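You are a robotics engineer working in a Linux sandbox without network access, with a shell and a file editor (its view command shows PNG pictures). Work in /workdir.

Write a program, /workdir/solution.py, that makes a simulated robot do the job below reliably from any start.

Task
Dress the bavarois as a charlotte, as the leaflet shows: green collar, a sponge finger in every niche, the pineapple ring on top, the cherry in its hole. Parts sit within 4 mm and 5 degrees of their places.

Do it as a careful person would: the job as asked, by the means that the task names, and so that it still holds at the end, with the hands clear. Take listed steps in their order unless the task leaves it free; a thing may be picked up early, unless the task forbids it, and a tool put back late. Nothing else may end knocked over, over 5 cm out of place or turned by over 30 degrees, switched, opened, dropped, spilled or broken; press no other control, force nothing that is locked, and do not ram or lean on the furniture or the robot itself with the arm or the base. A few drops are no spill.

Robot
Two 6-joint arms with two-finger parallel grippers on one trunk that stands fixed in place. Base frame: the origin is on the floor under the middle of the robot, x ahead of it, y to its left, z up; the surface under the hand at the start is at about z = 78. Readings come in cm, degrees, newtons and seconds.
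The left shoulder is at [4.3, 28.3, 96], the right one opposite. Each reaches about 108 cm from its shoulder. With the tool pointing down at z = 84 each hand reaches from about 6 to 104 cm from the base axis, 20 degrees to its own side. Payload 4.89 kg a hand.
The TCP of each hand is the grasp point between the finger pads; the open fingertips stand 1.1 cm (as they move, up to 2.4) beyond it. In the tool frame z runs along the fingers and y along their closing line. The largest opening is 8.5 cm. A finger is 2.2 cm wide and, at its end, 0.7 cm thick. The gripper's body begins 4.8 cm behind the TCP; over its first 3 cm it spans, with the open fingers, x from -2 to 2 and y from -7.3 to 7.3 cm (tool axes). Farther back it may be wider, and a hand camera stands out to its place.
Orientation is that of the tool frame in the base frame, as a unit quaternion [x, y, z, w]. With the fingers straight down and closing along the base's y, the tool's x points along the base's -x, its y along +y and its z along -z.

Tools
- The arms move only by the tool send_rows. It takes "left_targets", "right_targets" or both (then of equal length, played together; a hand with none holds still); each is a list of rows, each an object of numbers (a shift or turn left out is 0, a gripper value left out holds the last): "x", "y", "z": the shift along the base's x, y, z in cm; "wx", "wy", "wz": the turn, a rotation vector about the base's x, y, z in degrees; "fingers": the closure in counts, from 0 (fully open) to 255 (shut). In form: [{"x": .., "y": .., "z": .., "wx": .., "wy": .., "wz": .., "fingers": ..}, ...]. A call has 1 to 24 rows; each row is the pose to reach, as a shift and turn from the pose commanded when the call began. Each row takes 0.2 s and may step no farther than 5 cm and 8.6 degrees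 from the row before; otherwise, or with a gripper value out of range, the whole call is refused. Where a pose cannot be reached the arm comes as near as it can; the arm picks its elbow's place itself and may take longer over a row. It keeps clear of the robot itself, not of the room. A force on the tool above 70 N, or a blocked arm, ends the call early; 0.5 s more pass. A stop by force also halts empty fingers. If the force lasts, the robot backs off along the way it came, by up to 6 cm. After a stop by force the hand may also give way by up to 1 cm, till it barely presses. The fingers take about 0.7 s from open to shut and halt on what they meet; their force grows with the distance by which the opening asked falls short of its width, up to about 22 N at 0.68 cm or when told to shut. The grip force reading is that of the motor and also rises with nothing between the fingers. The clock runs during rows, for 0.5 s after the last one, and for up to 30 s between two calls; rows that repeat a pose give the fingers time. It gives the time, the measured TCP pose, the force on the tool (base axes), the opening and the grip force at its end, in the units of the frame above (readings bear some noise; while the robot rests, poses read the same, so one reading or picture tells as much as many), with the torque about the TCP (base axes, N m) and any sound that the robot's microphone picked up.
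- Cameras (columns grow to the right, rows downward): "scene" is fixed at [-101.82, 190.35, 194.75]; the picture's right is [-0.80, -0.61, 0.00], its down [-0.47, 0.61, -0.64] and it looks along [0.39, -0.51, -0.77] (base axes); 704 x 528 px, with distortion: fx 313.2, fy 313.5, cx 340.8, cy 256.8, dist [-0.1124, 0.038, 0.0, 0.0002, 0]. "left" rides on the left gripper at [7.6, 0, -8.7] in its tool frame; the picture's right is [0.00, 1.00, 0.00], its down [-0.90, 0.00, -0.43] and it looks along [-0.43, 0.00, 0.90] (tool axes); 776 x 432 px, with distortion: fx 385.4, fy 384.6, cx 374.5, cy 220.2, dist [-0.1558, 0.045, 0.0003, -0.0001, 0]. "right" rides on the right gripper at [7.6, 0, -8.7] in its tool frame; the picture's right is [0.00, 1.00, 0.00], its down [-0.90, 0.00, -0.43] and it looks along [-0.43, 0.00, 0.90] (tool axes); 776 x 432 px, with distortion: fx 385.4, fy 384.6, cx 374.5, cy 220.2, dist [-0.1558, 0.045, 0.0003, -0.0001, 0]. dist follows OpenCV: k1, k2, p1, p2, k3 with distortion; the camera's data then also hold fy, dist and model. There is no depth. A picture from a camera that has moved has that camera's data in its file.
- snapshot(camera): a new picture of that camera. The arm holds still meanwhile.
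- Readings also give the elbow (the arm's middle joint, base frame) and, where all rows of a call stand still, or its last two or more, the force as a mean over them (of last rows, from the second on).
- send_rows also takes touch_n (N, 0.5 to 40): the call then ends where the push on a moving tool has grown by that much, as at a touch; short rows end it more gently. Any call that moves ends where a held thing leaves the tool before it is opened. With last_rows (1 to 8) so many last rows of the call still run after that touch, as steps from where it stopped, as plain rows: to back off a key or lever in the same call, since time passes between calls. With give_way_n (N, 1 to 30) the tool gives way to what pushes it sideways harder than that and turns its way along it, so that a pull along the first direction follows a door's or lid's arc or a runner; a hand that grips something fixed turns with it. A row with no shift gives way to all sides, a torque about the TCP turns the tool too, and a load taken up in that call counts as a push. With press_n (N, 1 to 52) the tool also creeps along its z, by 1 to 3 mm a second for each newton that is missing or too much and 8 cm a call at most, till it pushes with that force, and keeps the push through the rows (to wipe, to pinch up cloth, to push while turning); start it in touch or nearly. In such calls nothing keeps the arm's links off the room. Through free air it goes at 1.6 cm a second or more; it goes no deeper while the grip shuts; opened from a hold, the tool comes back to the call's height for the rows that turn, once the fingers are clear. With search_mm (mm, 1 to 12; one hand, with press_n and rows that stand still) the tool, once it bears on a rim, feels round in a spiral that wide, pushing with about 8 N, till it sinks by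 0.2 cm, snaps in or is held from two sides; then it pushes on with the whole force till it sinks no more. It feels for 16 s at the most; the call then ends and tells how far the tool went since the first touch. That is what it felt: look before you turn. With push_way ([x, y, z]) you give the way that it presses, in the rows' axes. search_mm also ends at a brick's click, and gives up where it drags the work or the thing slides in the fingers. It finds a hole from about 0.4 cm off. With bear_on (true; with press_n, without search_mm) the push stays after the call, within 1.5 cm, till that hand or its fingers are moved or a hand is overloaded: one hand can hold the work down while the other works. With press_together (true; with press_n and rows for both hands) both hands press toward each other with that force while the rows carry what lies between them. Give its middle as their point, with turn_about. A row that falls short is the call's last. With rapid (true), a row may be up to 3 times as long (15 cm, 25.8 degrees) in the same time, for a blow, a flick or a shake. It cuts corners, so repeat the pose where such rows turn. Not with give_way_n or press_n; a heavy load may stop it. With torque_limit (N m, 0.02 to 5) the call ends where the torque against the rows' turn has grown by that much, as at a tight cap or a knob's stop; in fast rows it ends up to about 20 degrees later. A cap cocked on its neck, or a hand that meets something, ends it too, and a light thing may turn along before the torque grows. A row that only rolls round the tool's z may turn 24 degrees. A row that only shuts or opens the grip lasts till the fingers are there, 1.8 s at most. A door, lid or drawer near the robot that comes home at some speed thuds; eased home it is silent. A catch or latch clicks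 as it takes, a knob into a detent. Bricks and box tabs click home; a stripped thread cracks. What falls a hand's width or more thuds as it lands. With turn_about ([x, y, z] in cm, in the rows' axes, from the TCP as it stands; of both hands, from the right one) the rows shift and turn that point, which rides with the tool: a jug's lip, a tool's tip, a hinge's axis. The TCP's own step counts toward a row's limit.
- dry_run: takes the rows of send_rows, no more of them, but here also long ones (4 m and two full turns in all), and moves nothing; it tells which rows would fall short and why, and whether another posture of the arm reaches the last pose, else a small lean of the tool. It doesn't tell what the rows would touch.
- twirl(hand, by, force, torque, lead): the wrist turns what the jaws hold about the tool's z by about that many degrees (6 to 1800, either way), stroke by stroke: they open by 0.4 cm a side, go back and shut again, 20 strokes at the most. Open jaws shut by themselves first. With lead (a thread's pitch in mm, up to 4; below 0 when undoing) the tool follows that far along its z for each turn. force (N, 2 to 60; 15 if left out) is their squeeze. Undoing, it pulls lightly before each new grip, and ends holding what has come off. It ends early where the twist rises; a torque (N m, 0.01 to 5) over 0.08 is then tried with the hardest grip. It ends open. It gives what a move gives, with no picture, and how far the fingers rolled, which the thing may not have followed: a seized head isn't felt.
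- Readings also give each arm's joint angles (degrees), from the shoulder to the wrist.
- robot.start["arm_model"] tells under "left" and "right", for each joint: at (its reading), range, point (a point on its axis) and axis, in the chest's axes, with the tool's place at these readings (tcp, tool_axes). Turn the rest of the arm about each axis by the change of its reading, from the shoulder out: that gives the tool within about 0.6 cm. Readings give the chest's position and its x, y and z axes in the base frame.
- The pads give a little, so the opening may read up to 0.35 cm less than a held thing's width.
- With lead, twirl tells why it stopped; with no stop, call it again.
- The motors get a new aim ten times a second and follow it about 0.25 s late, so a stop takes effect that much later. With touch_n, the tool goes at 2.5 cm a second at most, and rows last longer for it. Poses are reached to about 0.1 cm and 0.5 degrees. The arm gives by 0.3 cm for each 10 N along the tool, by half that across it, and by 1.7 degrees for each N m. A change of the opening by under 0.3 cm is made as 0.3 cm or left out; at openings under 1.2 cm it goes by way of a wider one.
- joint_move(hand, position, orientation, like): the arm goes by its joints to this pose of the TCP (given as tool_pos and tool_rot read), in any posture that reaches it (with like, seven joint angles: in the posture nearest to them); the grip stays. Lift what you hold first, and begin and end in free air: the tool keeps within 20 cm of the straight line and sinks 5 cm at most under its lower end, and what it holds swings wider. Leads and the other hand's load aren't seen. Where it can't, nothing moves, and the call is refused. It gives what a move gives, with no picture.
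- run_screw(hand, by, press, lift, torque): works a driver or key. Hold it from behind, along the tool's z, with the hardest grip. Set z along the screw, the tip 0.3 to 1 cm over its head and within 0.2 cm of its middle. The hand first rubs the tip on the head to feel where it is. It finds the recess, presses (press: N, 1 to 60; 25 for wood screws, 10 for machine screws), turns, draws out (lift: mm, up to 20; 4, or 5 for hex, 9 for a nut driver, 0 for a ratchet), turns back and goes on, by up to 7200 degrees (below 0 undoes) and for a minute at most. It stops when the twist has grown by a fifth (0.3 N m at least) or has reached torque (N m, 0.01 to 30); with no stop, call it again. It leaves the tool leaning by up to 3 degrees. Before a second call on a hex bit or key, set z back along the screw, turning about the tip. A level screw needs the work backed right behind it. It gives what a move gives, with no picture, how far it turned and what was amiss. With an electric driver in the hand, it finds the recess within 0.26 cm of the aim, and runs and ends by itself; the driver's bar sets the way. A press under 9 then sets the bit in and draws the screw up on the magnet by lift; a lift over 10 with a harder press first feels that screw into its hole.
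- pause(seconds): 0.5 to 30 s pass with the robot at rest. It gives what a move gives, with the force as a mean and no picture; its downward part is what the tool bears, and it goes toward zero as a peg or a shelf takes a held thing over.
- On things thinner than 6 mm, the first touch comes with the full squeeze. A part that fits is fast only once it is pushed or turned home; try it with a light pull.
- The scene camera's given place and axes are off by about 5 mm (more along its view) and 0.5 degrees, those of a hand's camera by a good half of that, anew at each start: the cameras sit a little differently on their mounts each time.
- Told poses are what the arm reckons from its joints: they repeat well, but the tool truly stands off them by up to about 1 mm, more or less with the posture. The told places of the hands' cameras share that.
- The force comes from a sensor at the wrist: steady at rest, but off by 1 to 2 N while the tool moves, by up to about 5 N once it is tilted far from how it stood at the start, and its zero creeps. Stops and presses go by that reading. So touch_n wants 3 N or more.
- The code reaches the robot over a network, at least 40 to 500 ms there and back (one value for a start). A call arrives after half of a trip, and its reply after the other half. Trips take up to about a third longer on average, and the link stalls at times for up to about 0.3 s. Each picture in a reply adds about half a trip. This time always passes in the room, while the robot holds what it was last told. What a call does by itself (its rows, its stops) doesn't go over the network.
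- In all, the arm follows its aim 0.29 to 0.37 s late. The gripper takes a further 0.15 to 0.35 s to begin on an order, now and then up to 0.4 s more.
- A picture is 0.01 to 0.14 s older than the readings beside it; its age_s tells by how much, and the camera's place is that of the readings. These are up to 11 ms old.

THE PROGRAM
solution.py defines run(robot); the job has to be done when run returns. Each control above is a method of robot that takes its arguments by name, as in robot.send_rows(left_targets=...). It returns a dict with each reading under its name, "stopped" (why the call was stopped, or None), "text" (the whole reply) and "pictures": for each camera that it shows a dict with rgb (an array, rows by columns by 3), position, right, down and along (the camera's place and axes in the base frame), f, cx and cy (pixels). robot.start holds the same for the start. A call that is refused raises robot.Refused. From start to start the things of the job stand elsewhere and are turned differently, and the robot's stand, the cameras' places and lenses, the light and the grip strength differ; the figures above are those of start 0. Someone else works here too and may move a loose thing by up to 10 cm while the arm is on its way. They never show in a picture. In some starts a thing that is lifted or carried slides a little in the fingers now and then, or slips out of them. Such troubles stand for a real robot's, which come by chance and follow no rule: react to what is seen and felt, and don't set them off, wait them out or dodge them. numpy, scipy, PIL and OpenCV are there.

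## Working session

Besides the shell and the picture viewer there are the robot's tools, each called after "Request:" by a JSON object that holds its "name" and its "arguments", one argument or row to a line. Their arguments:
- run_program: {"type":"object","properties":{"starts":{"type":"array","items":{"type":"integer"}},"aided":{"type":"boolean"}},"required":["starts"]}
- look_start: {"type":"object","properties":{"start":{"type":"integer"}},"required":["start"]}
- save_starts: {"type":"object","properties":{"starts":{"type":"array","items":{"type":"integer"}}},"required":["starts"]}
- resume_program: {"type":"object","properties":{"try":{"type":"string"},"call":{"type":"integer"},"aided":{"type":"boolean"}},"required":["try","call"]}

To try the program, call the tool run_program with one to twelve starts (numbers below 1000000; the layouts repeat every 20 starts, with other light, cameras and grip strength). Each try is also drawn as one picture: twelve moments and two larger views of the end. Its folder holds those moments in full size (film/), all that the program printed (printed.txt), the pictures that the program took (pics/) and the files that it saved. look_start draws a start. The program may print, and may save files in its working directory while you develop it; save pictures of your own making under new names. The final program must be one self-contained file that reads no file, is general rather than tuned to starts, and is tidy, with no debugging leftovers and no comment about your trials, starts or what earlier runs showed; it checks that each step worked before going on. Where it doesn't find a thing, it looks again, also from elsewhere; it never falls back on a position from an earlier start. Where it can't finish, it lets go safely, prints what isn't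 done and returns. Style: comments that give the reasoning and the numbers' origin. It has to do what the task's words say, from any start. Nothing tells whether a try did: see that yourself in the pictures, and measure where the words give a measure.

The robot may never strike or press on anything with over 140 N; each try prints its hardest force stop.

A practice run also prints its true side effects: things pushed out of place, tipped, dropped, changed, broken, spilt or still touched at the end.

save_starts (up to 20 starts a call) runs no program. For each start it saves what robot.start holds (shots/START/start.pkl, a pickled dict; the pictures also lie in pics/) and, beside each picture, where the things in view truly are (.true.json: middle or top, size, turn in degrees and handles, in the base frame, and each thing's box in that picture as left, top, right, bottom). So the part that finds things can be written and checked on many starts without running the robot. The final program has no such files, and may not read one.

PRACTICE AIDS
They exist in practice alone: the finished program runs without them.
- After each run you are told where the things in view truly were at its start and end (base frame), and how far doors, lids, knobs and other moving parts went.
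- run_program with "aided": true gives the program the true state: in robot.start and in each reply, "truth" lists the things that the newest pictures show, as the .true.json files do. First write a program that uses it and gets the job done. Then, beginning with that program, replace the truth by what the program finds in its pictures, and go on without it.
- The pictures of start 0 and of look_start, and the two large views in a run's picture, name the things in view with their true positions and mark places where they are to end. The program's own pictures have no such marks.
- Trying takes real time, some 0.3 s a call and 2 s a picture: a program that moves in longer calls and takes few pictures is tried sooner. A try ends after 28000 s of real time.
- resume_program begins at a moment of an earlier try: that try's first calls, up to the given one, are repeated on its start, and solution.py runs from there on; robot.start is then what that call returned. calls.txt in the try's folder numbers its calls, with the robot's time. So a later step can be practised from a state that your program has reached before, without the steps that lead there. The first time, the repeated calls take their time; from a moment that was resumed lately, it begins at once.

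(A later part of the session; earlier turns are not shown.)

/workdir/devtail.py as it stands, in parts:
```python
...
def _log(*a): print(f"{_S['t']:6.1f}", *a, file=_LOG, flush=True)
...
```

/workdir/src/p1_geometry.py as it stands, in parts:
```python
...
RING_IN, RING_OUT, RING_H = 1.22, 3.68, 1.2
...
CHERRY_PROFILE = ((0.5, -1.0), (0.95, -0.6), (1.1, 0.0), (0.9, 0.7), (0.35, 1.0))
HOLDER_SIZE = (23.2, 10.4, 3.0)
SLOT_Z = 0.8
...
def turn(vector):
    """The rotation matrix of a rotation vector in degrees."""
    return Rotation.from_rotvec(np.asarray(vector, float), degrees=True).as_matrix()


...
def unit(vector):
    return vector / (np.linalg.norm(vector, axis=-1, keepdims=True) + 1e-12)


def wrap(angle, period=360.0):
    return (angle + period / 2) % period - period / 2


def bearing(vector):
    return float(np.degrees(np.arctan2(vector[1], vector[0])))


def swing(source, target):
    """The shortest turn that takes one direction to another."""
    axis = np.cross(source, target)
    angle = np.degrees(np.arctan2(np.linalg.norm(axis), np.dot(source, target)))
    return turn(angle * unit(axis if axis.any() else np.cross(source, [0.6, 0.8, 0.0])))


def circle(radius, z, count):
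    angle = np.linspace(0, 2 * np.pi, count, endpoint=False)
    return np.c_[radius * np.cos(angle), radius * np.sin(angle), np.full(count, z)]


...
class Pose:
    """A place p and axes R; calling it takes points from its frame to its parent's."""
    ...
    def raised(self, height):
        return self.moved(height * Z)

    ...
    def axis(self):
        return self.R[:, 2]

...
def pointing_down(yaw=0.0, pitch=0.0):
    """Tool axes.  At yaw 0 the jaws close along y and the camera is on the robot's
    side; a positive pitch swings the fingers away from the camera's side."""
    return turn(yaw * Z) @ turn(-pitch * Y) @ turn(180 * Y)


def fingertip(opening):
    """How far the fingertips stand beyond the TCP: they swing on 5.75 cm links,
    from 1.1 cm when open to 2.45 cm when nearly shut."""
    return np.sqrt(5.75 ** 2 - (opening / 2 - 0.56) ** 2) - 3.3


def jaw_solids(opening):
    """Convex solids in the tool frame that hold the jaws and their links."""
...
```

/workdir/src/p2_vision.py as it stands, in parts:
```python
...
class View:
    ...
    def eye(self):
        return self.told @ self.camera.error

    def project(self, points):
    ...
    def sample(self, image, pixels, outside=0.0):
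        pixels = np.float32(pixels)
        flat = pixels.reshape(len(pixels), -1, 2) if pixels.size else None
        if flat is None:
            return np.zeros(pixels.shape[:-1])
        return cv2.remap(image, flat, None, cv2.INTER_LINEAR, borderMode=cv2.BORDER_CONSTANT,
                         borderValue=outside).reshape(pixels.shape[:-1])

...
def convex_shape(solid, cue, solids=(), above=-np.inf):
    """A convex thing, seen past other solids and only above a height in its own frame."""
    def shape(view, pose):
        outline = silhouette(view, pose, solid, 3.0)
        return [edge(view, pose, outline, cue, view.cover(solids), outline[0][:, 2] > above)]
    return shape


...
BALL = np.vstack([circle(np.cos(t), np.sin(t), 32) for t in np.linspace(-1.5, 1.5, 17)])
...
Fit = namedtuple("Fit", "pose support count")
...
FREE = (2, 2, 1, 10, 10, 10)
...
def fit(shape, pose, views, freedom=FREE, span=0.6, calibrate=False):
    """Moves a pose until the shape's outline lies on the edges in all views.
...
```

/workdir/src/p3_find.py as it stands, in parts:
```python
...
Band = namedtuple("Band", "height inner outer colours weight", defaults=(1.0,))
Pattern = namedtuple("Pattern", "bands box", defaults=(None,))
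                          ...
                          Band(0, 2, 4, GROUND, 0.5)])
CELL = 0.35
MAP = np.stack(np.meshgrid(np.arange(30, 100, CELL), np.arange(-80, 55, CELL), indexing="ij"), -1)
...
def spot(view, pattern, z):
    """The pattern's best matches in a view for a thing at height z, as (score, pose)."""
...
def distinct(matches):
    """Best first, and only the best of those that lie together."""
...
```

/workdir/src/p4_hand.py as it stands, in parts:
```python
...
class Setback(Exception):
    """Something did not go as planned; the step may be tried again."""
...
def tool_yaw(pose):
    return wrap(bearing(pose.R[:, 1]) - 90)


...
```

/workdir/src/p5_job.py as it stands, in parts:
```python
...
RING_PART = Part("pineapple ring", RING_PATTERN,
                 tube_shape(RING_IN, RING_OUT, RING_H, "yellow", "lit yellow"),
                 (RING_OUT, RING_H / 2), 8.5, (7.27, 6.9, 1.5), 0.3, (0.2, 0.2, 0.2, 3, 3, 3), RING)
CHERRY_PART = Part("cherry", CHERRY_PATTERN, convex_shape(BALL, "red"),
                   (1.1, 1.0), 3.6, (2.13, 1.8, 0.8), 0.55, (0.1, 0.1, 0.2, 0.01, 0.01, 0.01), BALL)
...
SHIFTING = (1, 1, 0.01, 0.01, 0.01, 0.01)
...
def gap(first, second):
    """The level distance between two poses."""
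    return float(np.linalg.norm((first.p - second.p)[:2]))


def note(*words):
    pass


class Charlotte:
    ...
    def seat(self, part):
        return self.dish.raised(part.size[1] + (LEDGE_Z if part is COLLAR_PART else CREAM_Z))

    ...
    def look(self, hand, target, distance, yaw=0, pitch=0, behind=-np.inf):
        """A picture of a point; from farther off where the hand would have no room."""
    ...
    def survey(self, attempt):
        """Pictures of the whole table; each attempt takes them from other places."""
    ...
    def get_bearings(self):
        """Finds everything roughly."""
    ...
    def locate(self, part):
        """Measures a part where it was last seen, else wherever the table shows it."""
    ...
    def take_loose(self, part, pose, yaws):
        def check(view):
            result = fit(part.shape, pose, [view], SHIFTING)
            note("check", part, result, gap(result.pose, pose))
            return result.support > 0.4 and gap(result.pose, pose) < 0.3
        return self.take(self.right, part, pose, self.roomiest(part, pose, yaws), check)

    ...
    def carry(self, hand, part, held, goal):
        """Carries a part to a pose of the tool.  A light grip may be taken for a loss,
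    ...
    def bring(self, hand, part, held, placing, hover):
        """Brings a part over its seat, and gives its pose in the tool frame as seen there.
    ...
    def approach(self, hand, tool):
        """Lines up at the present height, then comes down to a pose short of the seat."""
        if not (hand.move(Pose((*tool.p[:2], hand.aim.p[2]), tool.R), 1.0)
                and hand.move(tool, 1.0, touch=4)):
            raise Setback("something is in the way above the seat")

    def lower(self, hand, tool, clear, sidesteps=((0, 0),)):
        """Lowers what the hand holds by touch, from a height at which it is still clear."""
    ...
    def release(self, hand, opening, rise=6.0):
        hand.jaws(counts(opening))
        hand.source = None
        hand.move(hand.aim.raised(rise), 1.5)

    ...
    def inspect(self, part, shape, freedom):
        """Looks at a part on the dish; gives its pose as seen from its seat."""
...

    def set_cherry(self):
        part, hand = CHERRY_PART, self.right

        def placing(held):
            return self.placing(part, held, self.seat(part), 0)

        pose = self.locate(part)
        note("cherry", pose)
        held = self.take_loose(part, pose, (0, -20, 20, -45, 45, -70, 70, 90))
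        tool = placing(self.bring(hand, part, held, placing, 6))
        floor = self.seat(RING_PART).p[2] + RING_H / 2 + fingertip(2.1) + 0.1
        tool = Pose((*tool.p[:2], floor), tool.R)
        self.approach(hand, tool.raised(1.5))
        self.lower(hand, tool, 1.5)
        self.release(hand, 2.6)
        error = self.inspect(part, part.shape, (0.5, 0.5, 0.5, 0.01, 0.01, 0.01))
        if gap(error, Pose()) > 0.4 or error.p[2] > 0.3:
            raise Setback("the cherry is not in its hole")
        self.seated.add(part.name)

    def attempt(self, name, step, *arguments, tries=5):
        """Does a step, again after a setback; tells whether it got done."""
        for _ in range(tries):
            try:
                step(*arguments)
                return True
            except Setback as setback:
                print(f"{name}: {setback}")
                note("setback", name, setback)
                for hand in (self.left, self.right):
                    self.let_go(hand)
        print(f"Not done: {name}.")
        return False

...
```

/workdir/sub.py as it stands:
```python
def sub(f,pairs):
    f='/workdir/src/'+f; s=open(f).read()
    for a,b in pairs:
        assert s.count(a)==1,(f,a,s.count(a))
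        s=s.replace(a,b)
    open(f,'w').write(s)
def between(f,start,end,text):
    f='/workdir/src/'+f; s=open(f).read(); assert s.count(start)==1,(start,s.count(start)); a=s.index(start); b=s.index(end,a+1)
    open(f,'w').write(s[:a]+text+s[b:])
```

View /workdir/a.png

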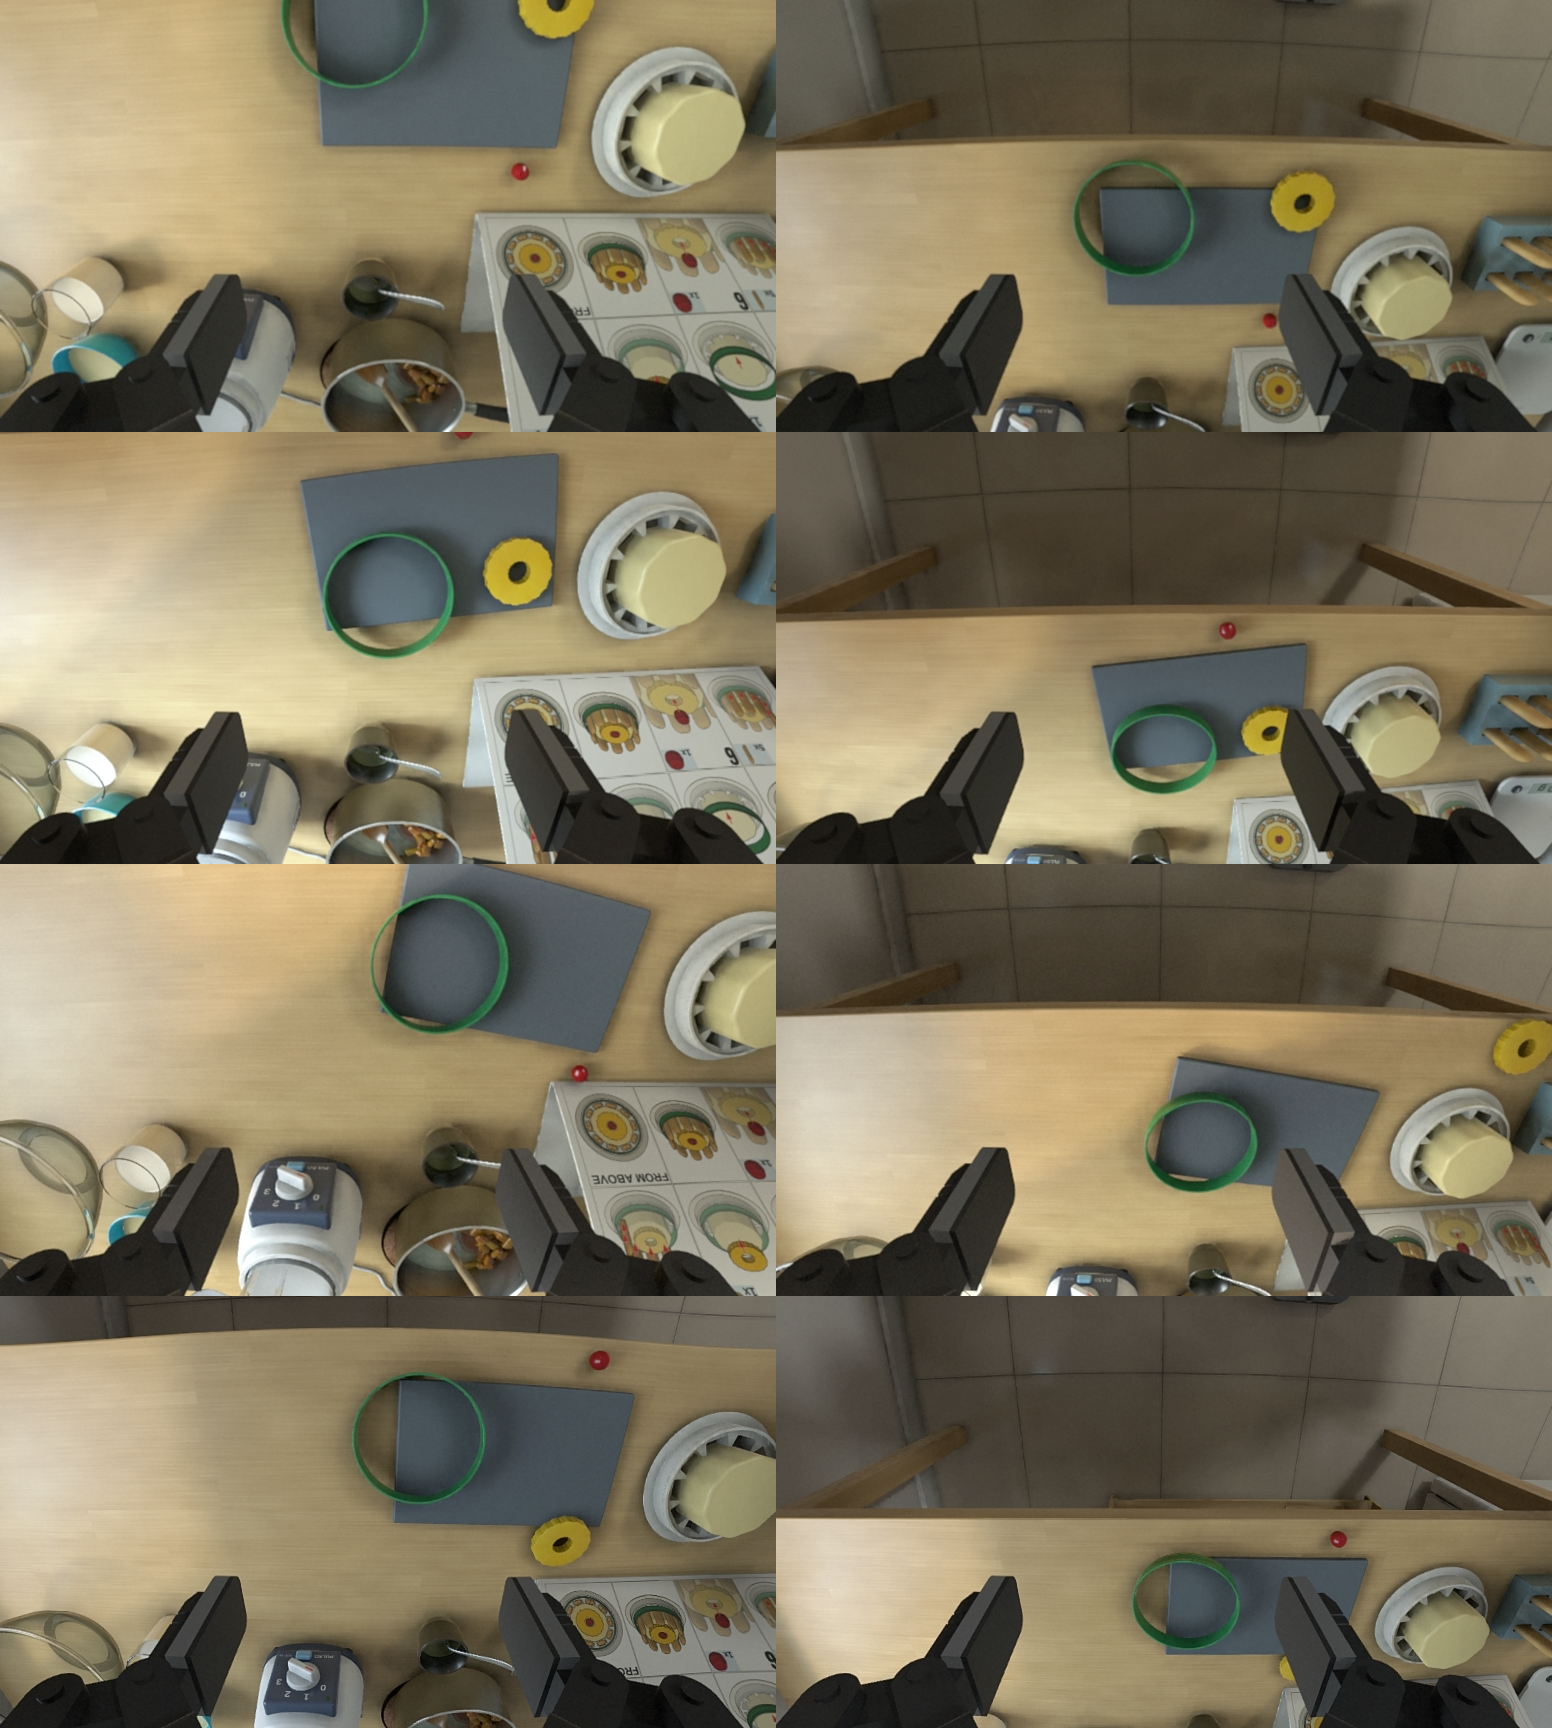

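```bash
cd /workdir && python - <<'E'
exec(open('sub.py').read())
s=open('src/p2_vision.py').read()
s=s.rstrip('\n')+'''


# The cherry rests on one of the faces of its profile, and so leans by one of these angles.
CHERRY_AXES = np.vstack([Z, -Z] + [circle(np.sin(tilt), np.cos(tilt), 72)
                                   for tilt in np.radians([42, 76, 104, 151])])


def ripples(values):
    """What is left of values round a circle without their mean, their shift and their grain."""
    spectrum = np.fft.rfft(values)
    spectrum[..., :2] = spectrum[..., 16:] = 0
    return np.fft.irfft(spectrum)


def cherry_axis(views, middle):
    """The way in which the cherry's cap points, from the faint corners of its outline."""
    radii, (r, z) = np.arange(0.8, 1.35, 0.01), np.transpose(CHERRY_PROFILE)
    misfit = 0
    for view in views:
        centre = fit(convex_shape(BALL, "red"), Pose(middle), [view], SHIFTING, 0.3).pose.p
        ways = circle(1, 0, 72) @ swing(Z, unit(view.eye.p - centre)).T
        profile = view.sample(view.a, view.project(centre + ways[:, None] * radii[:, None]))
        fall = cv2.GaussianBlur(profile[:, :-4] - profile[:, 4:], (13, 1), 2)
        # How far the cherry reaches each way across the line of sight: as seen, and by each axis.
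        seen = np.max(radii[2 + np.argmax(fall, 1)] * (ways @ ways.T), 1)
        cosine = np.clip(CHERRY_AXES @ ways.T, -1, 1)[..., None]
        model = np.max(np.sqrt(1 - cosine ** 2) * r + cosine * z, -1)
        misfit += np.mean(ripples(seen - model) ** 2, 1) / np.sum((view.eye.p - centre) ** 2)
    return CHERRY_AXES[np.argmin(misfit)]


'''
open('src/p2_vision.py','w').write(s)
sub('p3_find.py',[('''CELL = 0.35''','''BOARD_PATTERN = Pattern([Band(1, 0, 6.5, "slate"), Band(1, 0, 12, "slate", 0.5)])
CELL = 0.35''')])
between('p5_job.py','    def set_cherry(self):','    def attempt(','''    def locate_cherry(self):
        """The cherry's pose with the way it lies, which takes close pictures from the side."""
        pose = self.locate(CHERRY_PART)
        del self.places[CHERRY_PART.name]          # the open jaws come down beside it
        views = [self.look(self.right, pose.p, 14, yaw, 30, pose.p[0] + 1.1) for yaw in (-50, 0, 50)]
        self.places[CHERRY_PART.name] = pose
        note("cherry", pose)
        result = fit(CHERRY_PART.shape, pose, views, FREE, 0.4)
        if result.support < 0.5:
            raise Setback("the cherry is no longer where it was")
        pose = Pose(result.pose.p, swing(Z, cherry_axis(views, result.pose.p)))
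        note("axis", CHERRY_PART, Fit(pose, result.support, result.count), bearing(pose.axis))
        return pose

    def find_board(self):
        """The middle of the garnish board's top, which is bare once collar and ring are off."""
        for attempt in range(3):
            matches = distinct([match for view in self.survey(attempt)
                                for match in spot(view, BOARD_PATTERN, self.table)])
            if matches and matches[0][0] > 0.6:
                note("board", matches[0][0], matches[0][1])
                return matches[0][1].raised(BOARD_Z)
        raise Setback("the garnish board is not to be found")

    def turn_cherry(self, pose, board):
        """Lays the cherry on the board, nearer to upright.  It is taken with its cap on the
        camera's side, so that the cap comes up as the hand leans over to the bare right;
        at 60 degrees the hand still clears the board.  Where that grasp is not to be had,
        the cherry is only laid down with its cap to the left."""
        part, hand = CHERRY_PART, self.right
        cap = 180 if pose.tilt > 170 else bearing(pose.axis)
        best = wrap(cap - 180)
        yaws = sorted((yaw for yaw in wrap(best + np.arange(0, 360, 15)) if abs(yaw) <= 135),
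                      key=lambda yaw: abs(wrap(yaw - best, 180)) + abs(wrap(yaw - best)) / 100)
        held = self.take_loose(part, pose, yaws)
        askew = wrap(tool_yaw(hand.source) - best)
        axes = pointing_down(np.clip(wrap(askew - 90), -135, 135))
        if abs(askew) < 20:
            axes = turn(min(pose.tilt, 60) * X) @ axes
        note("turn", cap, askew, Pose(R=axes @ held.R).tilt)
        # The cherry, or a corner of the leaning fingertips, is to end 1 mm above the board.
        depth = max(1.1, -np.min(((jaw_solids(2.1)[0] - held.p) @ axes.T)[:, 2]))
        tool = Pose(board.raised(depth + 0.1).p - axes @ held.p, axes)
        self.carry(hand, part, held, tool.raised(2))
        self.lower(hand, tool, 2)
        self.release(hand, 3.6)
        self.places[part.name] = board.raised(part.size[1])

    def set_cherry(self):
        part, hand = CHERRY_PART, self.right

        def placing(held):
            return self.placing(part, held, self.seat(part), 0)

        pose, board = self.locate_cherry(), None
        for _ in range(6):                         # from its cap to its foot takes three turns
            if pose.tilt < 20:
                break
            board = board or self.find_board()
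            self.turn_cherry(pose, board)
            pose = self.locate_cherry()
        held = self.take_loose(part, pose, (0, -20, 20, -45, 45, -70, 70, 90))
        tool = placing(self.bring(hand, part, held, placing, 6))
        floor = self.seat(RING_PART).p[2] + RING_H / 2 + fingertip(2.1) + 0.1
        tool = Pose((*tool.p[:2], floor), tool.R)
        self.approach(hand, tool.raised(1.5))
        self.lower(hand, tool, 1.5)
        self.release(hand, 2.6)
        error = self.inspect(part, part.shape, (0.5, 0.5, 0.5, 0.01, 0.01, 0.01))
        if gap(error, Pose()) > 0.4 or error.p[2] > 0.3:
            raise Setback("the cherry is not in its hole")
        self.seated.add(part.name)

''')
sub('p1_geometry.py',[('''HOLDER_SIZE = (23.2''','''BOARD_Z = 1.0
HOLDER_SIZE = (23.2''')])
E
cat > hook3.py <<'E'

def HOOK(job, pose):
    _log('cherryset', _S['n'])
    job.places.pop('cherry',None)
    for d,yaw,pitch in ((14,100,30),(14,50,10),(14,0,10),(14,-50,10),(14,0,-20)):
        try:
            job.look(job.right,pose.p,d,yaw,pitch,pose.p[0]+1.1); _log('cherryview',_S['n'])
        except Setback as e: _log('skip',e)
    job.places['cherry']=pose
def MAIN(job):
    job.get_bearings(); job.attempt('cal',job.calibrate,job.right)
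    job.attempt('collar',job.set_collar); job.attempt('ring',job.set_ring)
    job.attempt('cherry',job.set_cherry)
E
./mk.sh hook3.py; python - <<'E'
exec(open('/workdir/off.py').read())
print(turn(60*X)@Y, (turn(60*X)@pointing_down(-90))[:,2], pointing_down(-90,-60)[:,2])
E
```

```text
1398 solution.py
[0.   0.5  0.87] [ 0.    0.87 -0.5 ] [-0.    0.87 -0.5 ]
```

Request:
{"name": "run_program", "arguments": {
  "starts": [49,54,62,58,46],
  "aided": true
}}

```text
start 49: the program ran to its end; ended at 1232 s after 709 calls; force stops 0; side effects: charlotte pineapple is still touched; picture: runs/013_start49/film.png
truly, at the start (base frame, cm): bavarois dish middle [63.5, -1.5, 81.4], turned -90.0 degrees; sponge finger middle [56.7, 31.6, 83.0], turned -91.0 degrees; sponge finger middle [56.6, 27.0, 83.0], turned -91.0 degrees; sponge finger middle [56.5, 22.4, 83.0], turned -91.0 degrees; sponge finger middle [56.5, 17.8, 83.0], turned -91.0 degrees; sponge finger middle [56.4, 13.2, 83.0], turned -91.0 degrees; sponge finger middle [62.3, 31.5, 83.0], turned -91.0 degrees; sponge finger middle [62.2, 26.9, 83.0], turned -91.0 degrees; sponge finger middle [62.1, 22.3, 83.0], turned -91.0 degrees; sponge finger middle [62.1, 17.7, 83.0], turned -91.0 degrees; sponge finger middle [62.0, 13.1, 83.0], turned -91.0 degrees; green collar middle [62.0, -38.2, 80.1], turned 130.0 degrees; pineapple ring middle [48.6, 4.6, 78.6], turned 170.0 degrees; cocktail cherry middle [74.5, -19.4, 79.0], turned -68.0 degrees; garnish board middle [61.3, -29.5, 78.5], turned -100.0 degrees; leaflet middle [85.5, -1.5, 91.3], turned -90.0 degrees
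truly, at the end (base frame, cm): bavarois dish middle [63.5, -1.5, 81.4], turned -90.0 degrees; sponge finger middle [56.7, 31.6, 83.0], turned -91.0 degrees; sponge finger middle [56.6, 27.0, 83.0], turned -91.0 degrees; sponge finger middle [56.5, 22.4, 83.0], turned -91.0 degrees; sponge finger middle [56.5, 17.8, 83.0], turned -91.0 degrees; sponge finger middle [56.4, 13.2, 83.0], turned -91.0 degrees; sponge finger middle [62.3, 31.5, 83.0], turned -91.0 degrees; sponge finger middle [62.2, 26.9, 83.0], turned -91.0 degrees; sponge finger middle [62.1, 22.3, 83.0], turned -91.0 degrees; sponge finger middle [62.1, 17.7, 83.0], turned -91.0 degrees; sponge finger middle [62.0, 13.1, 83.0], turned -91.0 degrees; green collar middle [63.5, -1.5, 81.9], turned 129.0 degrees; pineapple ring middle [63.5, -1.4, 85.5], turned 170.0 degrees; cocktail cherry middle [63.4, -1.5, 85.9], turned -45.0 degrees; leaflet middle [85.5, -1.5, 91.3], turned -90.0 degrees; biscuit holder middle [59.3, 22.3, 79.5], turned -91.0 degrees
truly, parts that move: blender speed dial turns from 0 (shut) to 135 (open) degrees: 0 at the start, 0 to 0 on the way, 0 at the end; kitchen scale tare button slides from 0 (shut) to 2 (open) mm: -0 at the start, -0 to -0 on the way, -0 at the end
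cherry: the cherry is not in its hole
cherry: the jaws met something on their way to the cherry
cherry: the jaws met something on their way to the cherry
cherry: the jaws met something on their way to the cherry
cherry: the jaws met something on their way to the cherry
dev quit

start 54: the program ran to its end; ended at 968 s after 517 calls; force stops 0; side effects: none; picture: runs/013_start54/film.png
truly, at the start (base frame, cm): bavarois dish middle [65.9, -12.5, 81.4], turned -92.0 degrees; sponge finger middle [61.8, 23.1, 83.0], turned -91.0 degrees; sponge finger middle [61.7, 18.5, 83.0], turned -91.0 degrees; sponge finger middle [61.6, 13.9, 83.0], turned -91.0 degrees; sponge finger middle [61.5, 9.3, 83.0], turned -91.0 degrees; sponge finger middle [61.3, 4.7, 83.0], turned -91.0 degrees; sponge finger middle [67.4, 23.0, 83.0], turned -91.0 degrees; sponge finger middle [67.3, 18.4, 83.0], turned -91.0 degrees; sponge finger middle [67.2, 13.8, 83.0], turned -91.0 degrees; sponge finger middle [67.1, 9.2, 83.0], turned -91.0 degrees; sponge finger middle [66.9, 4.6, 83.0], turned -91.0 degrees; green collar middle [69.1, -43.5, 80.1], turned 166.0 degrees; pineapple ring middle [66.3, -29.1, 79.6], turned -84.0 degrees; cocktail cherry middle [51.8, -36.0, 79.0], turned 71.0 degrees; biscuit holder middle [64.4, 13.9, 79.5], turned -91.0 degrees; garnish board middle [63.7, -38.2, 78.5], turned -84.0 degrees
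truly, at the end (base frame, cm): bavarois dish middle [65.9, -12.4, 81.4], turned -92.0 degrees; sponge finger middle [61.8, 23.1, 83.0], turned -91.0 degrees; sponge finger middle [61.7, 18.5, 83.0], turned -91.0 degrees; sponge finger middle [61.6, 13.9, 83.0], turned -91.0 degrees; sponge finger middle [61.5, 9.3, 83.0], turned -91.0 degrees; sponge finger middle [61.3, 4.7, 83.0], turned -91.0 degrees; sponge finger middle [67.4, 23.0, 83.0], turned -91.0 degrees; sponge finger middle [67.3, 18.4, 83.0], turned -91.0 degrees; sponge finger middle [67.2, 13.8, 83.0], turned -91.0 degrees; sponge finger middle [67.1, 9.2, 83.0], turned -91.0 degrees; sponge finger middle [66.9, 4.6, 83.0], turned -91.0 degrees; green collar middle [65.9, -12.4, 81.9], turned 163.0 degrees; pineapple ring middle [65.9, -12.3, 85.5], turned -83.0 degrees; cocktail cherry middle [65.8, -12.3, 85.9], turned -27.0 degrees; leaflet middle [89.4, -10.9, 91.3], turned -89.0 degrees; biscuit holder middle [64.4, 13.9, 79.5], turned -91.0 degrees
cherry: the cherry is not in its hole
cherry: the cherry is no longer where it was
cherry: the cherry is no longer where it was
cherry: the jaws met something on their way to the cherry
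cherry: the cherry is no longer where it was
dev quit

start 62: the program ran to its end; ended at 1201 s after 719 calls; force stops 0; side effects: charlotte pineapple is still touched; picture: runs/013_start62/film.png
truly, at the start (base frame, cm): bavarois dish middle [71.0, -1.9, 81.4], turned -85.0 degrees; sponge finger middle [66.7, 31.7, 83.0], turned -90.0 degrees; sponge finger middle [66.7, 27.1, 83.0], turned -90.0 degrees; sponge finger middle [66.7, 22.5, 83.0], turned -90.0 degrees; sponge finger middle [66.7, 17.9, 83.0], turned -90.0 degrees; sponge finger middle [66.7, 13.3, 83.0], turned -90.0 degrees; sponge finger middle [72.3, 31.7, 83.0], turned -90.0 degrees; sponge finger middle [72.3, 27.1, 83.0], turned -90.0 degrees; sponge finger middle [72.3, 22.5, 83.0], turned -90.0 degrees; sponge finger middle [72.3, 17.9, 83.0], turned -90.0 degrees; sponge finger middle [72.3, 13.3, 83.0], turned -90.0 degrees; green collar middle [66.4, -40.1, 80.1], turned -37.0 degrees; pineapple ring middle [79.6, -20.8, 79.2], turned 164.0 degrees; cocktail cherry middle [57.4, -20.5, 79.0], turned 6.0 degrees; biscuit holder middle [69.5, 22.5, 79.5], turned -90.0 degrees; garnish board middle [68.9, -28.9, 78.5], turned -91.0 degrees
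truly, at the end (base frame, cm): bavarois dish middle [71.0, -1.7, 81.4], turned -85.0 degrees; sponge finger middle [66.7, 31.7, 83.0], turned -90.0 degrees; sponge finger middle [66.7, 27.1, 83.0], turned -90.0 degrees; sponge finger middle [66.7, 22.5, 83.0], turned -90.0 degrees; sponge finger middle [66.7, 17.9, 83.0], turned -90.0 degrees; sponge finger middle [66.7, 13.3, 83.0], turned -90.0 degrees; sponge finger middle [72.3, 31.7, 83.0], turned -90.0 degrees; sponge finger middle [72.3, 27.1, 83.0], turned -90.0 degrees; sponge finger middle [72.3, 22.5, 83.0], turned -90.0 degrees; sponge finger middle [72.3, 17.9, 83.0], turned -90.0 degrees; sponge finger middle [72.3, 13.3, 83.0], turned -90.0 degrees; green collar middle [71.1, -1.7, 81.9], turned -36.0 degrees; pineapple ring middle [71.1, -1.7, 85.5], turned 165.0 degrees; cocktail cherry middle [71.0, -1.7, 85.9], turned -29.0 degrees; leaflet middle [95.5, -1.5, 91.3], turned -90.0 degrees; biscuit holder middle [69.5, 22.5, 79.5], turned -90.0 degrees
truly, parts that move: kitchen scale tare button slides from 0 (shut) to 2 (open) mm: -0 at the start, -0 to -0 on the way, -0 at the end; blender speed dial turns from 0 (shut) to 135 (open) degrees: 0 at the start, 0 to 0 on the way, 0 at the end
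cherry: the cherry is not in its hole
cherry: the jaws met something on their way to the cherry
cherry: the jaws met something on their way to the cherry
cherry: the jaws met something on their way to the cherry
cherry: the jaws met something on their way to the cherry
dev quit

start 58: the program ran to its end; ended at 787 s after 403 calls; force stops 0; side effects: charlotte pineapple is still touched; picture: runs/013_start58/film.png
truly, at the start (base frame, cm): bavarois dish middle [73.2, -1.8, 81.4], turned -92.0 degrees; sponge finger middle [67.0, 30.9, 83.0], turned -93.0 degrees; sponge finger middle [66.7, 26.3, 83.0], turned -93.0 degrees; sponge finger middle [66.5, 21.7, 83.0], turned -93.0 degrees; sponge finger middle [66.3, 17.1, 83.0], turned -93.0 degrees; sponge finger middle [66.1, 12.6, 83.0], turned -93.0 degrees; sponge finger middle [72.6, 30.7, 83.0], turned -93.0 degrees; sponge finger middle [72.3, 26.1, 83.0], turned -93.0 degrees; sponge finger middle [72.1, 21.5, 83.0], turned -93.0 degrees; sponge finger middle [71.9, 16.9, 83.0], turned -93.0 degrees; sponge finger middle [71.6, 12.3, 83.0], turned -93.0 degrees; green collar middle [69.3, -41.2, 80.1], turned 51.0 degrees; pineapple ring middle [75.5, -18.7, 79.6], turned 18.0 degrees; cocktail cherry middle [79.4, -26.5, 79.0], turned -20.0 degrees; garnish board middle [69.0, -27.5, 78.5], turned -90.0 degrees; biscuit holder middle [69.3, 21.6, 79.5], turned -93.0 degrees
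truly, at the end (base frame, cm): bavarois dish middle [67.9, -1.1, 81.4], turned -91.0 degrees; sponge finger middle [67.0, 30.9, 83.0], turned -93.0 degrees; sponge finger middle [66.7, 26.3, 83.0], turned -93.0 degrees; sponge finger middle [66.5, 21.7, 83.0], turned -93.0 degrees; sponge finger middle [66.3, 17.1, 83.0], turned -93.0 degrees; sponge finger middle [66.1, 12.6, 83.0], turned -93.0 degrees; sponge finger middle [72.6, 30.7, 83.0], turned -93.0 degrees; sponge finger middle [72.3, 26.1, 83.0], turned -93.0 degrees; sponge finger middle [72.1, 21.5, 83.0], turned -93.0 degrees; sponge finger middle [71.9, 16.9, 83.0], turned -93.0 degrees; sponge finger middle [71.6, 12.3, 83.0], turned -93.0 degrees; green collar middle [68.0, -1.1, 81.9], turned 51.0 degrees; pineapple ring middle [67.9, -1.2, 85.5], turned 17.0 degrees; cocktail cherry middle [67.9, -1.1, 85.9], turned -21.0 degrees; biscuit holder middle [69.3, 21.6, 79.5], turned -93.0 degrees; leaflet middle [95.0, 0.7, 91.3], turned -89.0 degrees
truly, parts that move: blender speed dial turns from 0 (shut) to 135 (open) degrees: 0 at the start, 0 to 0 on the way, 0 at the end
cal: the pictures of the dish do not agree
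cherry: the cherry is not in its hole
cherry: the jaws met something on their way to the cherry
cherry: the jaws met something on their way to the cherry
cherry: the jaws met something on their way to the cherry
dev quit

start 46: the program ran to its end; ended at 1059 s after 601 calls; force stops 0; side effects: charlotte pineapple is still touched; picture: runs/013_start46/film.png
truly, at the start (base frame, cm): bavarois dish middle [56.9, 4.4, 81.4], turned -88.0 degrees; sponge finger middle [51.9, 36.4, 83.0], turned -91.0 degrees; sponge finger middle [51.8, 31.8, 83.0], turned -91.0 degrees; sponge finger middle [51.8, 27.2, 83.0], turned -91.0 degrees; sponge finger middle [51.7, 22.6, 83.0], turned -91.0 degrees; sponge finger middle [51.6, 18.0, 83.0], turned -91.0 degrees; sponge finger middle [57.5, 36.3, 83.0], turned -91.0 degrees; sponge finger middle [57.4, 31.7, 83.0], turned -91.0 degrees; sponge finger middle [57.4, 27.1, 83.0], turned -91.0 degrees; sponge finger middle [57.3, 22.5, 83.0], turned -91.0 degrees; sponge finger middle [57.2, 17.9, 83.0], turned -91.0 degrees; green collar middle [59.1, -32.4, 80.1], turned -135.0 degrees; pineapple ring middle [60.8, -13.2, 79.6], turned -47.0 degrees; cocktail cherry middle [42.8, 8.0, 79.0], turned -83.0 degrees; biscuit holder middle [54.6, 27.2, 79.5], turned -91.0 degrees; kitchen scale tare button middle [70.4, 31.5, 79.9], slid to -0.0 (shut 0.0, open 0.2)
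truly, at the end (base frame, cm): bavarois dish middle [56.9, 4.6, 81.4], turned -88.0 degrees; sponge finger middle [51.9, 36.4, 83.0], turned -91.0 degrees; sponge finger middle [51.8, 31.8, 83.0], turned -91.0 degrees; sponge finger middle [51.8, 27.2, 83.0], turned -91.0 degrees; sponge finger middle [51.7, 22.6, 83.0], turned -91.0 degrees; sponge finger middle [51.6, 18.0, 83.0], turned -91.0 degrees; sponge finger middle [57.5, 36.3, 83.0], turned -91.0 degrees; sponge finger middle [57.4, 31.7, 83.0], turned -91.0 degrees; sponge finger middle [57.4, 27.1, 83.0], turned -91.0 degrees; sponge finger middle [57.3, 22.5, 83.0], turned -91.0 degrees; sponge finger middle [57.2, 17.9, 83.0], turned -91.0 degrees; green collar middle [56.9, 4.6, 81.9], turned -135.0 degrees; pineapple ring middle [56.9, 4.7, 85.5], turned -47.0 degrees; cocktail cherry middle [56.9, 4.7, 85.9], turned 27.0 degrees; leaflet middle [80.5, 3.5, 91.3], turned -90.0 degrees; biscuit holder middle [54.6, 27.2, 79.5], turned -91.0 degrees
truly, parts that move: kitchen scale tare button slides from 0 (shut) to 2 (open) mm: -0 at the start, -0 to -0 on the way, -0 at the end; blender speed dial turns from 0 (shut) to 135 (open) degrees: 0 at the start, 0 to 0 on the way, 0 at the end
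cherry: the cherry is not in its hole
cherry: the jaws met something on their way to the cherry
cherry: the jaws met something on their way to the cherry
cherry: the jaws met something on their way to the cherry
cherry: the jaws met something on their way to the cherry
dev quit
```

```bash
cd /workdir && for s in 49 54 62 58 46; do echo == $s; grep -E "axis|turn|board|inspect cherry|setback|MOVED|skip|in hand right.*cherry" runs/013_start$s/log.txt | cut -c1-190; done
```

```text
== 49
 255.2 #38 axis cherry fit([ 74.56 -19.34  79.  ] yaw 14.9 tilt 76.0 sup 0.75 n 118) 175.00  [err [ 0.06  0.06 -0.  ] yaw -68.0 tilt 104]
 288.0 #43 board 0.94 P([ 59.4  -30.3   77.99] ax [0. 0. 1.]) 
 303.7 #45 turn 175.00 0.00 16.00 
 393.7 #56 axis cherry fit([ 59.83 -30.48  79.91] yaw -73.7 tilt 180.0 sup 0.91 n 154) 53.13  [err [ 0.03  0.02 -0.09] yaw -172.0 tilt 180]
 417.3 #58 turn 180 0.00 120.00 
 507.6 #69 axis cherry fit([ 60.31 -30.65  80.03] yaw -12.4 tilt 104.0 sup 0.84 n 155) 80.00  [err [0.01 0.05 0.03] yaw 12.0 tilt 104]
 533.3 #71 turn 80.00 0.00 44.00 
 622.0 #82 axis cherry fit([ 59.61 -30.38  80.01] yaw -3.7 tilt 42.0 sup 0.85 n 154) 75.00  [err [ 0.11  0.02 -0.09] yaw -54.0 tilt 42]
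 648.0 #84 turn 75.00 0.00 0.00 
 736.7 #95 axis cherry fit([ 59.45 -30.36  79.92] yaw 0.0 tilt 0.0 sup 0.83 n 144) 0.00  [err [ 0.05  0.04 -0.08] yaw -45.0 tilt 0]
 764.0 #98 in hand right(w 2.13 f 0.0) cherry fit([63.56 -1.34 91.64] yaw 0.1 tilt 0.2 sup 0.94 n 34) P([0.   0.   1.88] ax [-0.  0. -1.]) P([-0.07  0.05  2.12] ax [ 0. -0. -1.]) [0.94, 0.92
 786.0 #100 inspect cherry fit([63.31 -1.45 86.23] yaw -89.7 tilt 0.0 sup 0.71 n 61) P([ 0.03 -0.22  0.34] ax [-0.  0.  1.])  [err [-0.09  0.05  0.33] yaw -45.0 tilt 0]
 786.0 #100 setback cherry the cherry is not in its hole 
 852.9 #111 axis cherry fit([63.38 -1.44 85.96] yaw -155.1 tilt 104.0 sup 0.56 n 95) 5.00  [err [-0.02  0.06  0.06] yaw -45.0 tilt 0]
 887.6 #116 board 0.94 P([ 59.4  -30.65  77.99] ax [0. 0. 1.]) 
 898.0 #117 setback cherry the jaws met something on their way to the cherry 
 964.0 #128 axis cherry fit([63.41 -1.43 85.94] yaw -1.7 tilt 42.0 sup 0.57 n 95) -175.00  [err [0.01 0.07 0.04] yaw -45.0 tilt 0]
 998.8 #133 board 0.94 P([ 59.4  -30.65  77.99] ax [0. 0. 1.]) 
1009.2 #134 setback cherry the jaws met something on their way to the cherry 
1075.3 #145 axis cherry fit([63.42 -1.44 85.94] yaw -155.1 tilt 104.0 sup 0.57 n 98) 5.00  [err [0.02 0.06 0.04] yaw -45.0 tilt 0]
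1110.3 #150 board 0.94 P([ 59.4  -30.65  77.99] ax [0. 0. 1.]) 
1120.7 #151 setback cherry the jaws met something on their way to the cherry 
1186.7 #162 axis cherry fit([63.42 -1.44 85.93] yaw -12.4 tilt 104.0 sup 0.59 n 100) 80.00  [err [0.02 0.06 0.03] yaw -45.0 tilt 0]
1221.4 #167 board 0.94 P([ 59.4  -30.65  77.99] ax [0. 0. 1.]) 
1231.8 #168 setback cherry the jaws met something on their way to the cherry 
== 54
 291.6 #38 axis cherry fit([ 51.86 -35.99  79.09] yaw 180.0 tilt 104.0 sup 0.74 n 146) 180.00  [err [0.06 0.01 0.09] yaw 71.0 tilt 104]
 328.0 #43 board 0.92 P([ 62.2  -37.3   78.03] ax [0. 0. 1.]) 
 350.4 #45 turn 180.00 0.00 44.00 
 449.4 #56 axis cherry fit([ 61.83 -37.71  80.12] yaw 0.0 tilt 42.0 sup 0.57 n 134) 180.00  [err [ 0.13 -0.01  0.02] yaw 54.0 tilt 42]
 469.3 #58 turn 180.00 0.00 0.00 
 568.9 #69 axis cherry fit([ 62.08 -37.02  80.01] yaw 0.0 tilt 0.0 sup 0.81 n 159) 0.00  [err [0.08 0.08 0.01] yaw -29.0 tilt 0]
 595.9 #72 in hand right(w 2.09 f 1.2) cherry fit([ 66.15 -12.17  91.6 ] yaw 0.1 tilt 0.2 sup 0.97 n 38) P([0.   0.   1.88] ax [-0.  0. -1.]) P([-0.08  0.11  2.19] ax [ 0. -0. -1.]) [0.97, 1
 619.7 #74 inspect cherry fit([ 65.78 -12.29  86.35] yaw -91.9 tilt 0.0 sup 0.67 n 60) P([ 0.04 -0.26  0.42] ax [-0.  0.  1.])  [err [-0.02  0.01  0.45] yaw -27.0 tilt 0]
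 619.7 #74 setback cherry the cherry is not in its hole 
 694.8 #85 setback cherry the cherry is no longer where it was 
 769.6 #96 setback cherry the cherry is no longer where it was 
 844.8 #107 axis cherry fit([ 65.9  -12.39  85.98] yaw 3.3 tilt 42.0 sup 0.52 n 107) 170.00  [err [ 0.1  -0.09  0.08] yaw -27.0 tilt 0]
 882.6 #112 board 0.92 P([ 62.2  -37.3   78.03] ax [0. 0. 1.]) 
 893.4 #113 setback cherry the jaws met something on their way to the cherry 
 967.3 #124 setback cherry the cherry is no longer where it was 
== 62
 206.4    MOVED cocktail cherry [57.4, -20.5, 79.0] [58.3, -23.4, 79.0] 180
 282.5 #41 axis cherry fit([ 58.23 -23.46  79.02] yaw -73.7 tilt 180.0 sup 0.78 n 144) 53.13  [err [-0.07 -0.06  0.02] yaw 5.0 tilt 180]
 315.0 #46 board 0.92 P([ 66.4  -37.3   78.01] ax [0. 0. 1.]) 
 331.4 #48 turn 180 0.00 120.00 
 417.9 #59 axis cherry fit([ 66.31 -37.54  80.03] yaw -6.2 tilt 104.0 sup 0.85 n 158) 85.00  [err [-0.09 -0.04  0.03] yaw -59.0 tilt 104]
 436.0 #61 turn 85.00 0.00 44.00 
 520.6 #72 axis cherry fit([ 66.45 -37.38  80.06] yaw -58.6 tilt 104.0 sup 0.89 n 167) 45.00  [err [-0.05  0.02 -0.04] yaw 81.0 tilt 42]
 535.9 #74 turn 45.00 0.00 44.00 
 621.5 #85 axis cherry fit([ 66.27 -37.44  80.04] yaw -7.5 tilt 42.0 sup 0.87 n 159) -125.00  [err [-0.03 -0.04 -0.06] yaw 120.0 tilt 42]
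 639.3 #87 turn -125.00 0.00 0.00 
 727.8 #98 axis cherry fit([ 66.18 -37.41  79.97] yaw 0.0 tilt 0.0 sup 0.78 n 163) 0.00  [err [-0.02 -0.01 -0.03] yaw -30.0 tilt 0]
 752.0 #101 in hand right(w 2.11 f 1.4) cherry fit([71.06 -1.63 91.67] yaw -0.0 tilt 0.1 sup 0.90 n 36) P([0.   0.   1.88] ax [-0.  0. -1.]) P([-0.05  0.01  2.18] ax [ 0.  0. -1.]) [0.9, 0.9
 772.6 #103 inspect cherry fit([70.84 -1.72 86.25] yaw -84.8 tilt 0.0 sup 0.75 n 66) P([ 0.03 -0.17  0.34] ax [-0.  0.  1.])  [err [-0.16 -0.02  0.35] yaw -29.0 tilt 0]
 772.6 #103 setback cherry the cherry is not in its hole 
 835.7 #114 axis cherry fit([70.9  -1.77 85.96] yaw 3.3 tilt 42.0 sup 0.50 n 109) 170.00  [err [-0.1  -0.07  0.06] yaw -29.0 tilt 0]
 869.4 #119 board 0.92 P([ 66.05 -36.95  78.01] ax [0. 0. 1.]) 
 879.6 #120 setback cherry the jaws met something on their way to the cherry 
 942.2 #131 axis cherry fit([70.87 -1.76 85.98] yaw 6.2 tilt 104.0 sup 0.60 n 115) -85.00  [err [-0.13 -0.06  0.08] yaw -29.0 tilt 0]
 975.9 #136 board 0.92 P([ 65.7  -36.95  78.01] ax [0. 0. 1.]) 
 986.3 #137 setback cherry the jaws met something on their way to the cherry 
1050.5 #148 axis cherry fit([70.9  -1.76 85.96] yaw 3.3 tilt 42.0 sup 0.58 n 112) 170.00  [err [-0.1  -0.06  0.06] yaw -29.0 tilt 0]
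1084.2 #153 board 0.91 P([ 66.4  -37.3   78.01] ax [0. 0. 1.]) 
1094.5 #154 setback cherry the jaws met something on their way to the cherry 
1157.1 #165 axis cherry fit([70.92 -1.75 85.96] yaw 6.2 tilt 104.0 sup 0.50 n 108) -85.00  [err [-0.08 -0.05  0.06] yaw -29.0 tilt 0]
1190.8 #170 board 0.91 P([ 65.7  -36.6   78.01] ax [0. 0. 1.]) 
1201.1 #171 setback cherry the jaws met something on their way to the cherry 
== 58
  56.1    MOVED bavarois dish [73.2, -1.8, 81.4] [71.2, -1.6, 81.5] 0
  57.7    MOVED bavarois dish [71.2, -1.6, 81.5] [67.9, -1.2, 81.4] 0
  75.7 #11 setback cal the pictures of the dish do not agree 
 345.0 #44 axis cherry fit([ 79.39 -26.52  79.02] yaw 0.0 tilt 0.0 sup 0.86 n 132) 0.00  [err [-0.01 -0.02  0.02] yaw -20.0 tilt 0]
 375.4 #47 in hand right(w 2.11 f 1.8) cherry fit([67.98 -1.2  91.66] yaw 0.2 tilt 0.1 sup 0.95 n 37) P([0.   0.   1.88] ax [-0.  0. -1.]) P([-0.05 -0.04  2.11] ax [ 0. -0. -1.]) [0.95, 0.95
 400.0 #49 inspect cherry fit([67.72 -1.21 86.31] yaw -91.6 tilt 0.0 sup 0.65 n 61) P([ 0.05 -0.21  0.39] ax [-0. -0.  1.])  [err [-0.18 -0.11  0.41] yaw -21.0 tilt 0]
 400.0 #49 setback cherry the cherry is not in its hole 
 477.0 #60 axis cherry fit([67.82 -1.19 86.01] yaw 6.2 tilt 104.0 sup 0.60 n 104) -85.00  [err [-0.08 -0.09  0.11] yaw -21.0 tilt 0]
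 516.6 #65 board 0.90 P([ 68.85 -27.15  78.03] ax [0. 0. 1.]) 
 528.6 #66 setback cherry the jaws met something on their way to the cherry 
 606.2 #77 axis cherry fit([67.82 -1.19 86.02] yaw 6.2 tilt 104.0 sup 0.60 n 107) -85.00  [err [-0.08 -0.09  0.12] yaw -21.0 tilt 0]
 645.6 #82 board 0.90 P([ 69.2  -28.2   78.03] ax [0. 0. 1.]) 
 657.6 #83 setback cherry the jaws met something on their way to the cherry 
 735.5 #94 axis cherry fit([67.8  -1.19 86.03] yaw 6.2 tilt 104.0 sup 0.59 n 102) -85.00  [err [-0.1  -0.09  0.13] yaw -21.0 tilt 0]
 774.4 #99 board 0.90 P([ 68.85 -27.15  78.03] ax [0. 0. 1.]) 
 786.4 #100 setback cherry the jaws met something on their way to the cherry 
== 46
 303.6 #43 axis cherry fit([42.88  7.93 78.97] yaw 32.9 tilt 76.0 sup 0.86 n 160) 165.00  [err [ 0.08 -0.07 -0.03] yaw -83.0 tilt 0]
 338.9 #48 board 0.95 P([ 58.35 -22.95  78.01] ax [0. 0. 1.]) 
 357.4 #50 turn 165.00 0.00 16.00 
 448.3 #61 axis cherry fit([ 58.42 -23.83  80.04] yaw -0.0 tilt 104.0 sup 0.86 n 162) -90.00  [err [ 0.02 -0.03  0.04] yaw 171.0 tilt 104]
 467.3 #63 turn -90.00 0.00 44.00 
 561.4 #74 axis cherry fit([ 58.34 -23.82  79.98] yaw 0.0 tilt 0.0 sup 0.84 n 151) 0.00  [err [ 0.04 -0.12 -0.02] yaw 26.0 tilt 0]
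 585.9 #77 in hand right(w 2.07 f 1.5) cherry fit([57.11  4.6  91.6 ] yaw -0.1 tilt 0.1 sup 0.92 n 34) P([0.   0.   1.88] ax [-0.  0. -1.]) P([-0.05 -0.04  2.14] ax [ 0. -0. -1.]) [0.92, 0.8
 607.7 #79 inspect cherry fit([56.83  4.59 86.3 ] yaw -87.7 tilt 0.0 sup 0.64 n 57) P([-0.   -0.16  0.39] ax [ 0. -0.  1.])  [err [-0.07 -0.11  0.4 ] yaw 27.0 tilt 0]
 607.7 #79 setback cherry the cherry is not in its hole 
 674.7 #90 axis cherry fit([57.01  4.55 85.97] yaw -155.1 tilt 104.0 sup 0.54 n 101) 5.00  [err [ 0.11 -0.15  0.07] yaw 27.0 tilt 0]
 709.5 #95 board 0.95 P([ 58.35 -22.6   78.01] ax [0. 0. 1.]) 
 720.2 #96 setback cherry the jaws met something on their way to the cherry 
 786.5 #107 axis cherry fit([56.99  4.55 85.98] yaw 5.9 tilt 42.0 sup 0.52 n 100) -65.00  [err [ 0.09 -0.15  0.08] yaw 27.0 tilt 0]
 821.5 #112 board 0.95 P([ 58.35 -22.6   78.01] ax [0. 0. 1.]) 
 832.3 #113 setback cherry the jaws met something on their way to the cherry 
 900.5 #124 axis cherry fit([56.96  4.57 85.98] yaw -155.1 tilt 104.0 sup 0.54 n 101) 5.00  [err [ 0.06 -0.13  0.08] yaw 27.0 tilt 0]
 935.7 #129 board 0.95 P([ 58.35 -22.6   78.01] ax [0. 0. 1.]) 
 946.4 #130 setback cherry the jaws met something on their way to the cherry 
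1012.5 #141 axis cherry fit([56.96  4.57 85.99] yaw -155.1 tilt 104.0 sup 0.55 n 100) 5.00  [err [ 0.06 -0.13  0.09] yaw 27.0 tilt 0]
1047.7 #146 board 0.95 P([ 58.35 -22.6   78.01] ax [0. 0. 1.]) 
1058.4 #147 setback cherry the jaws met something on their way to the cherry 
```

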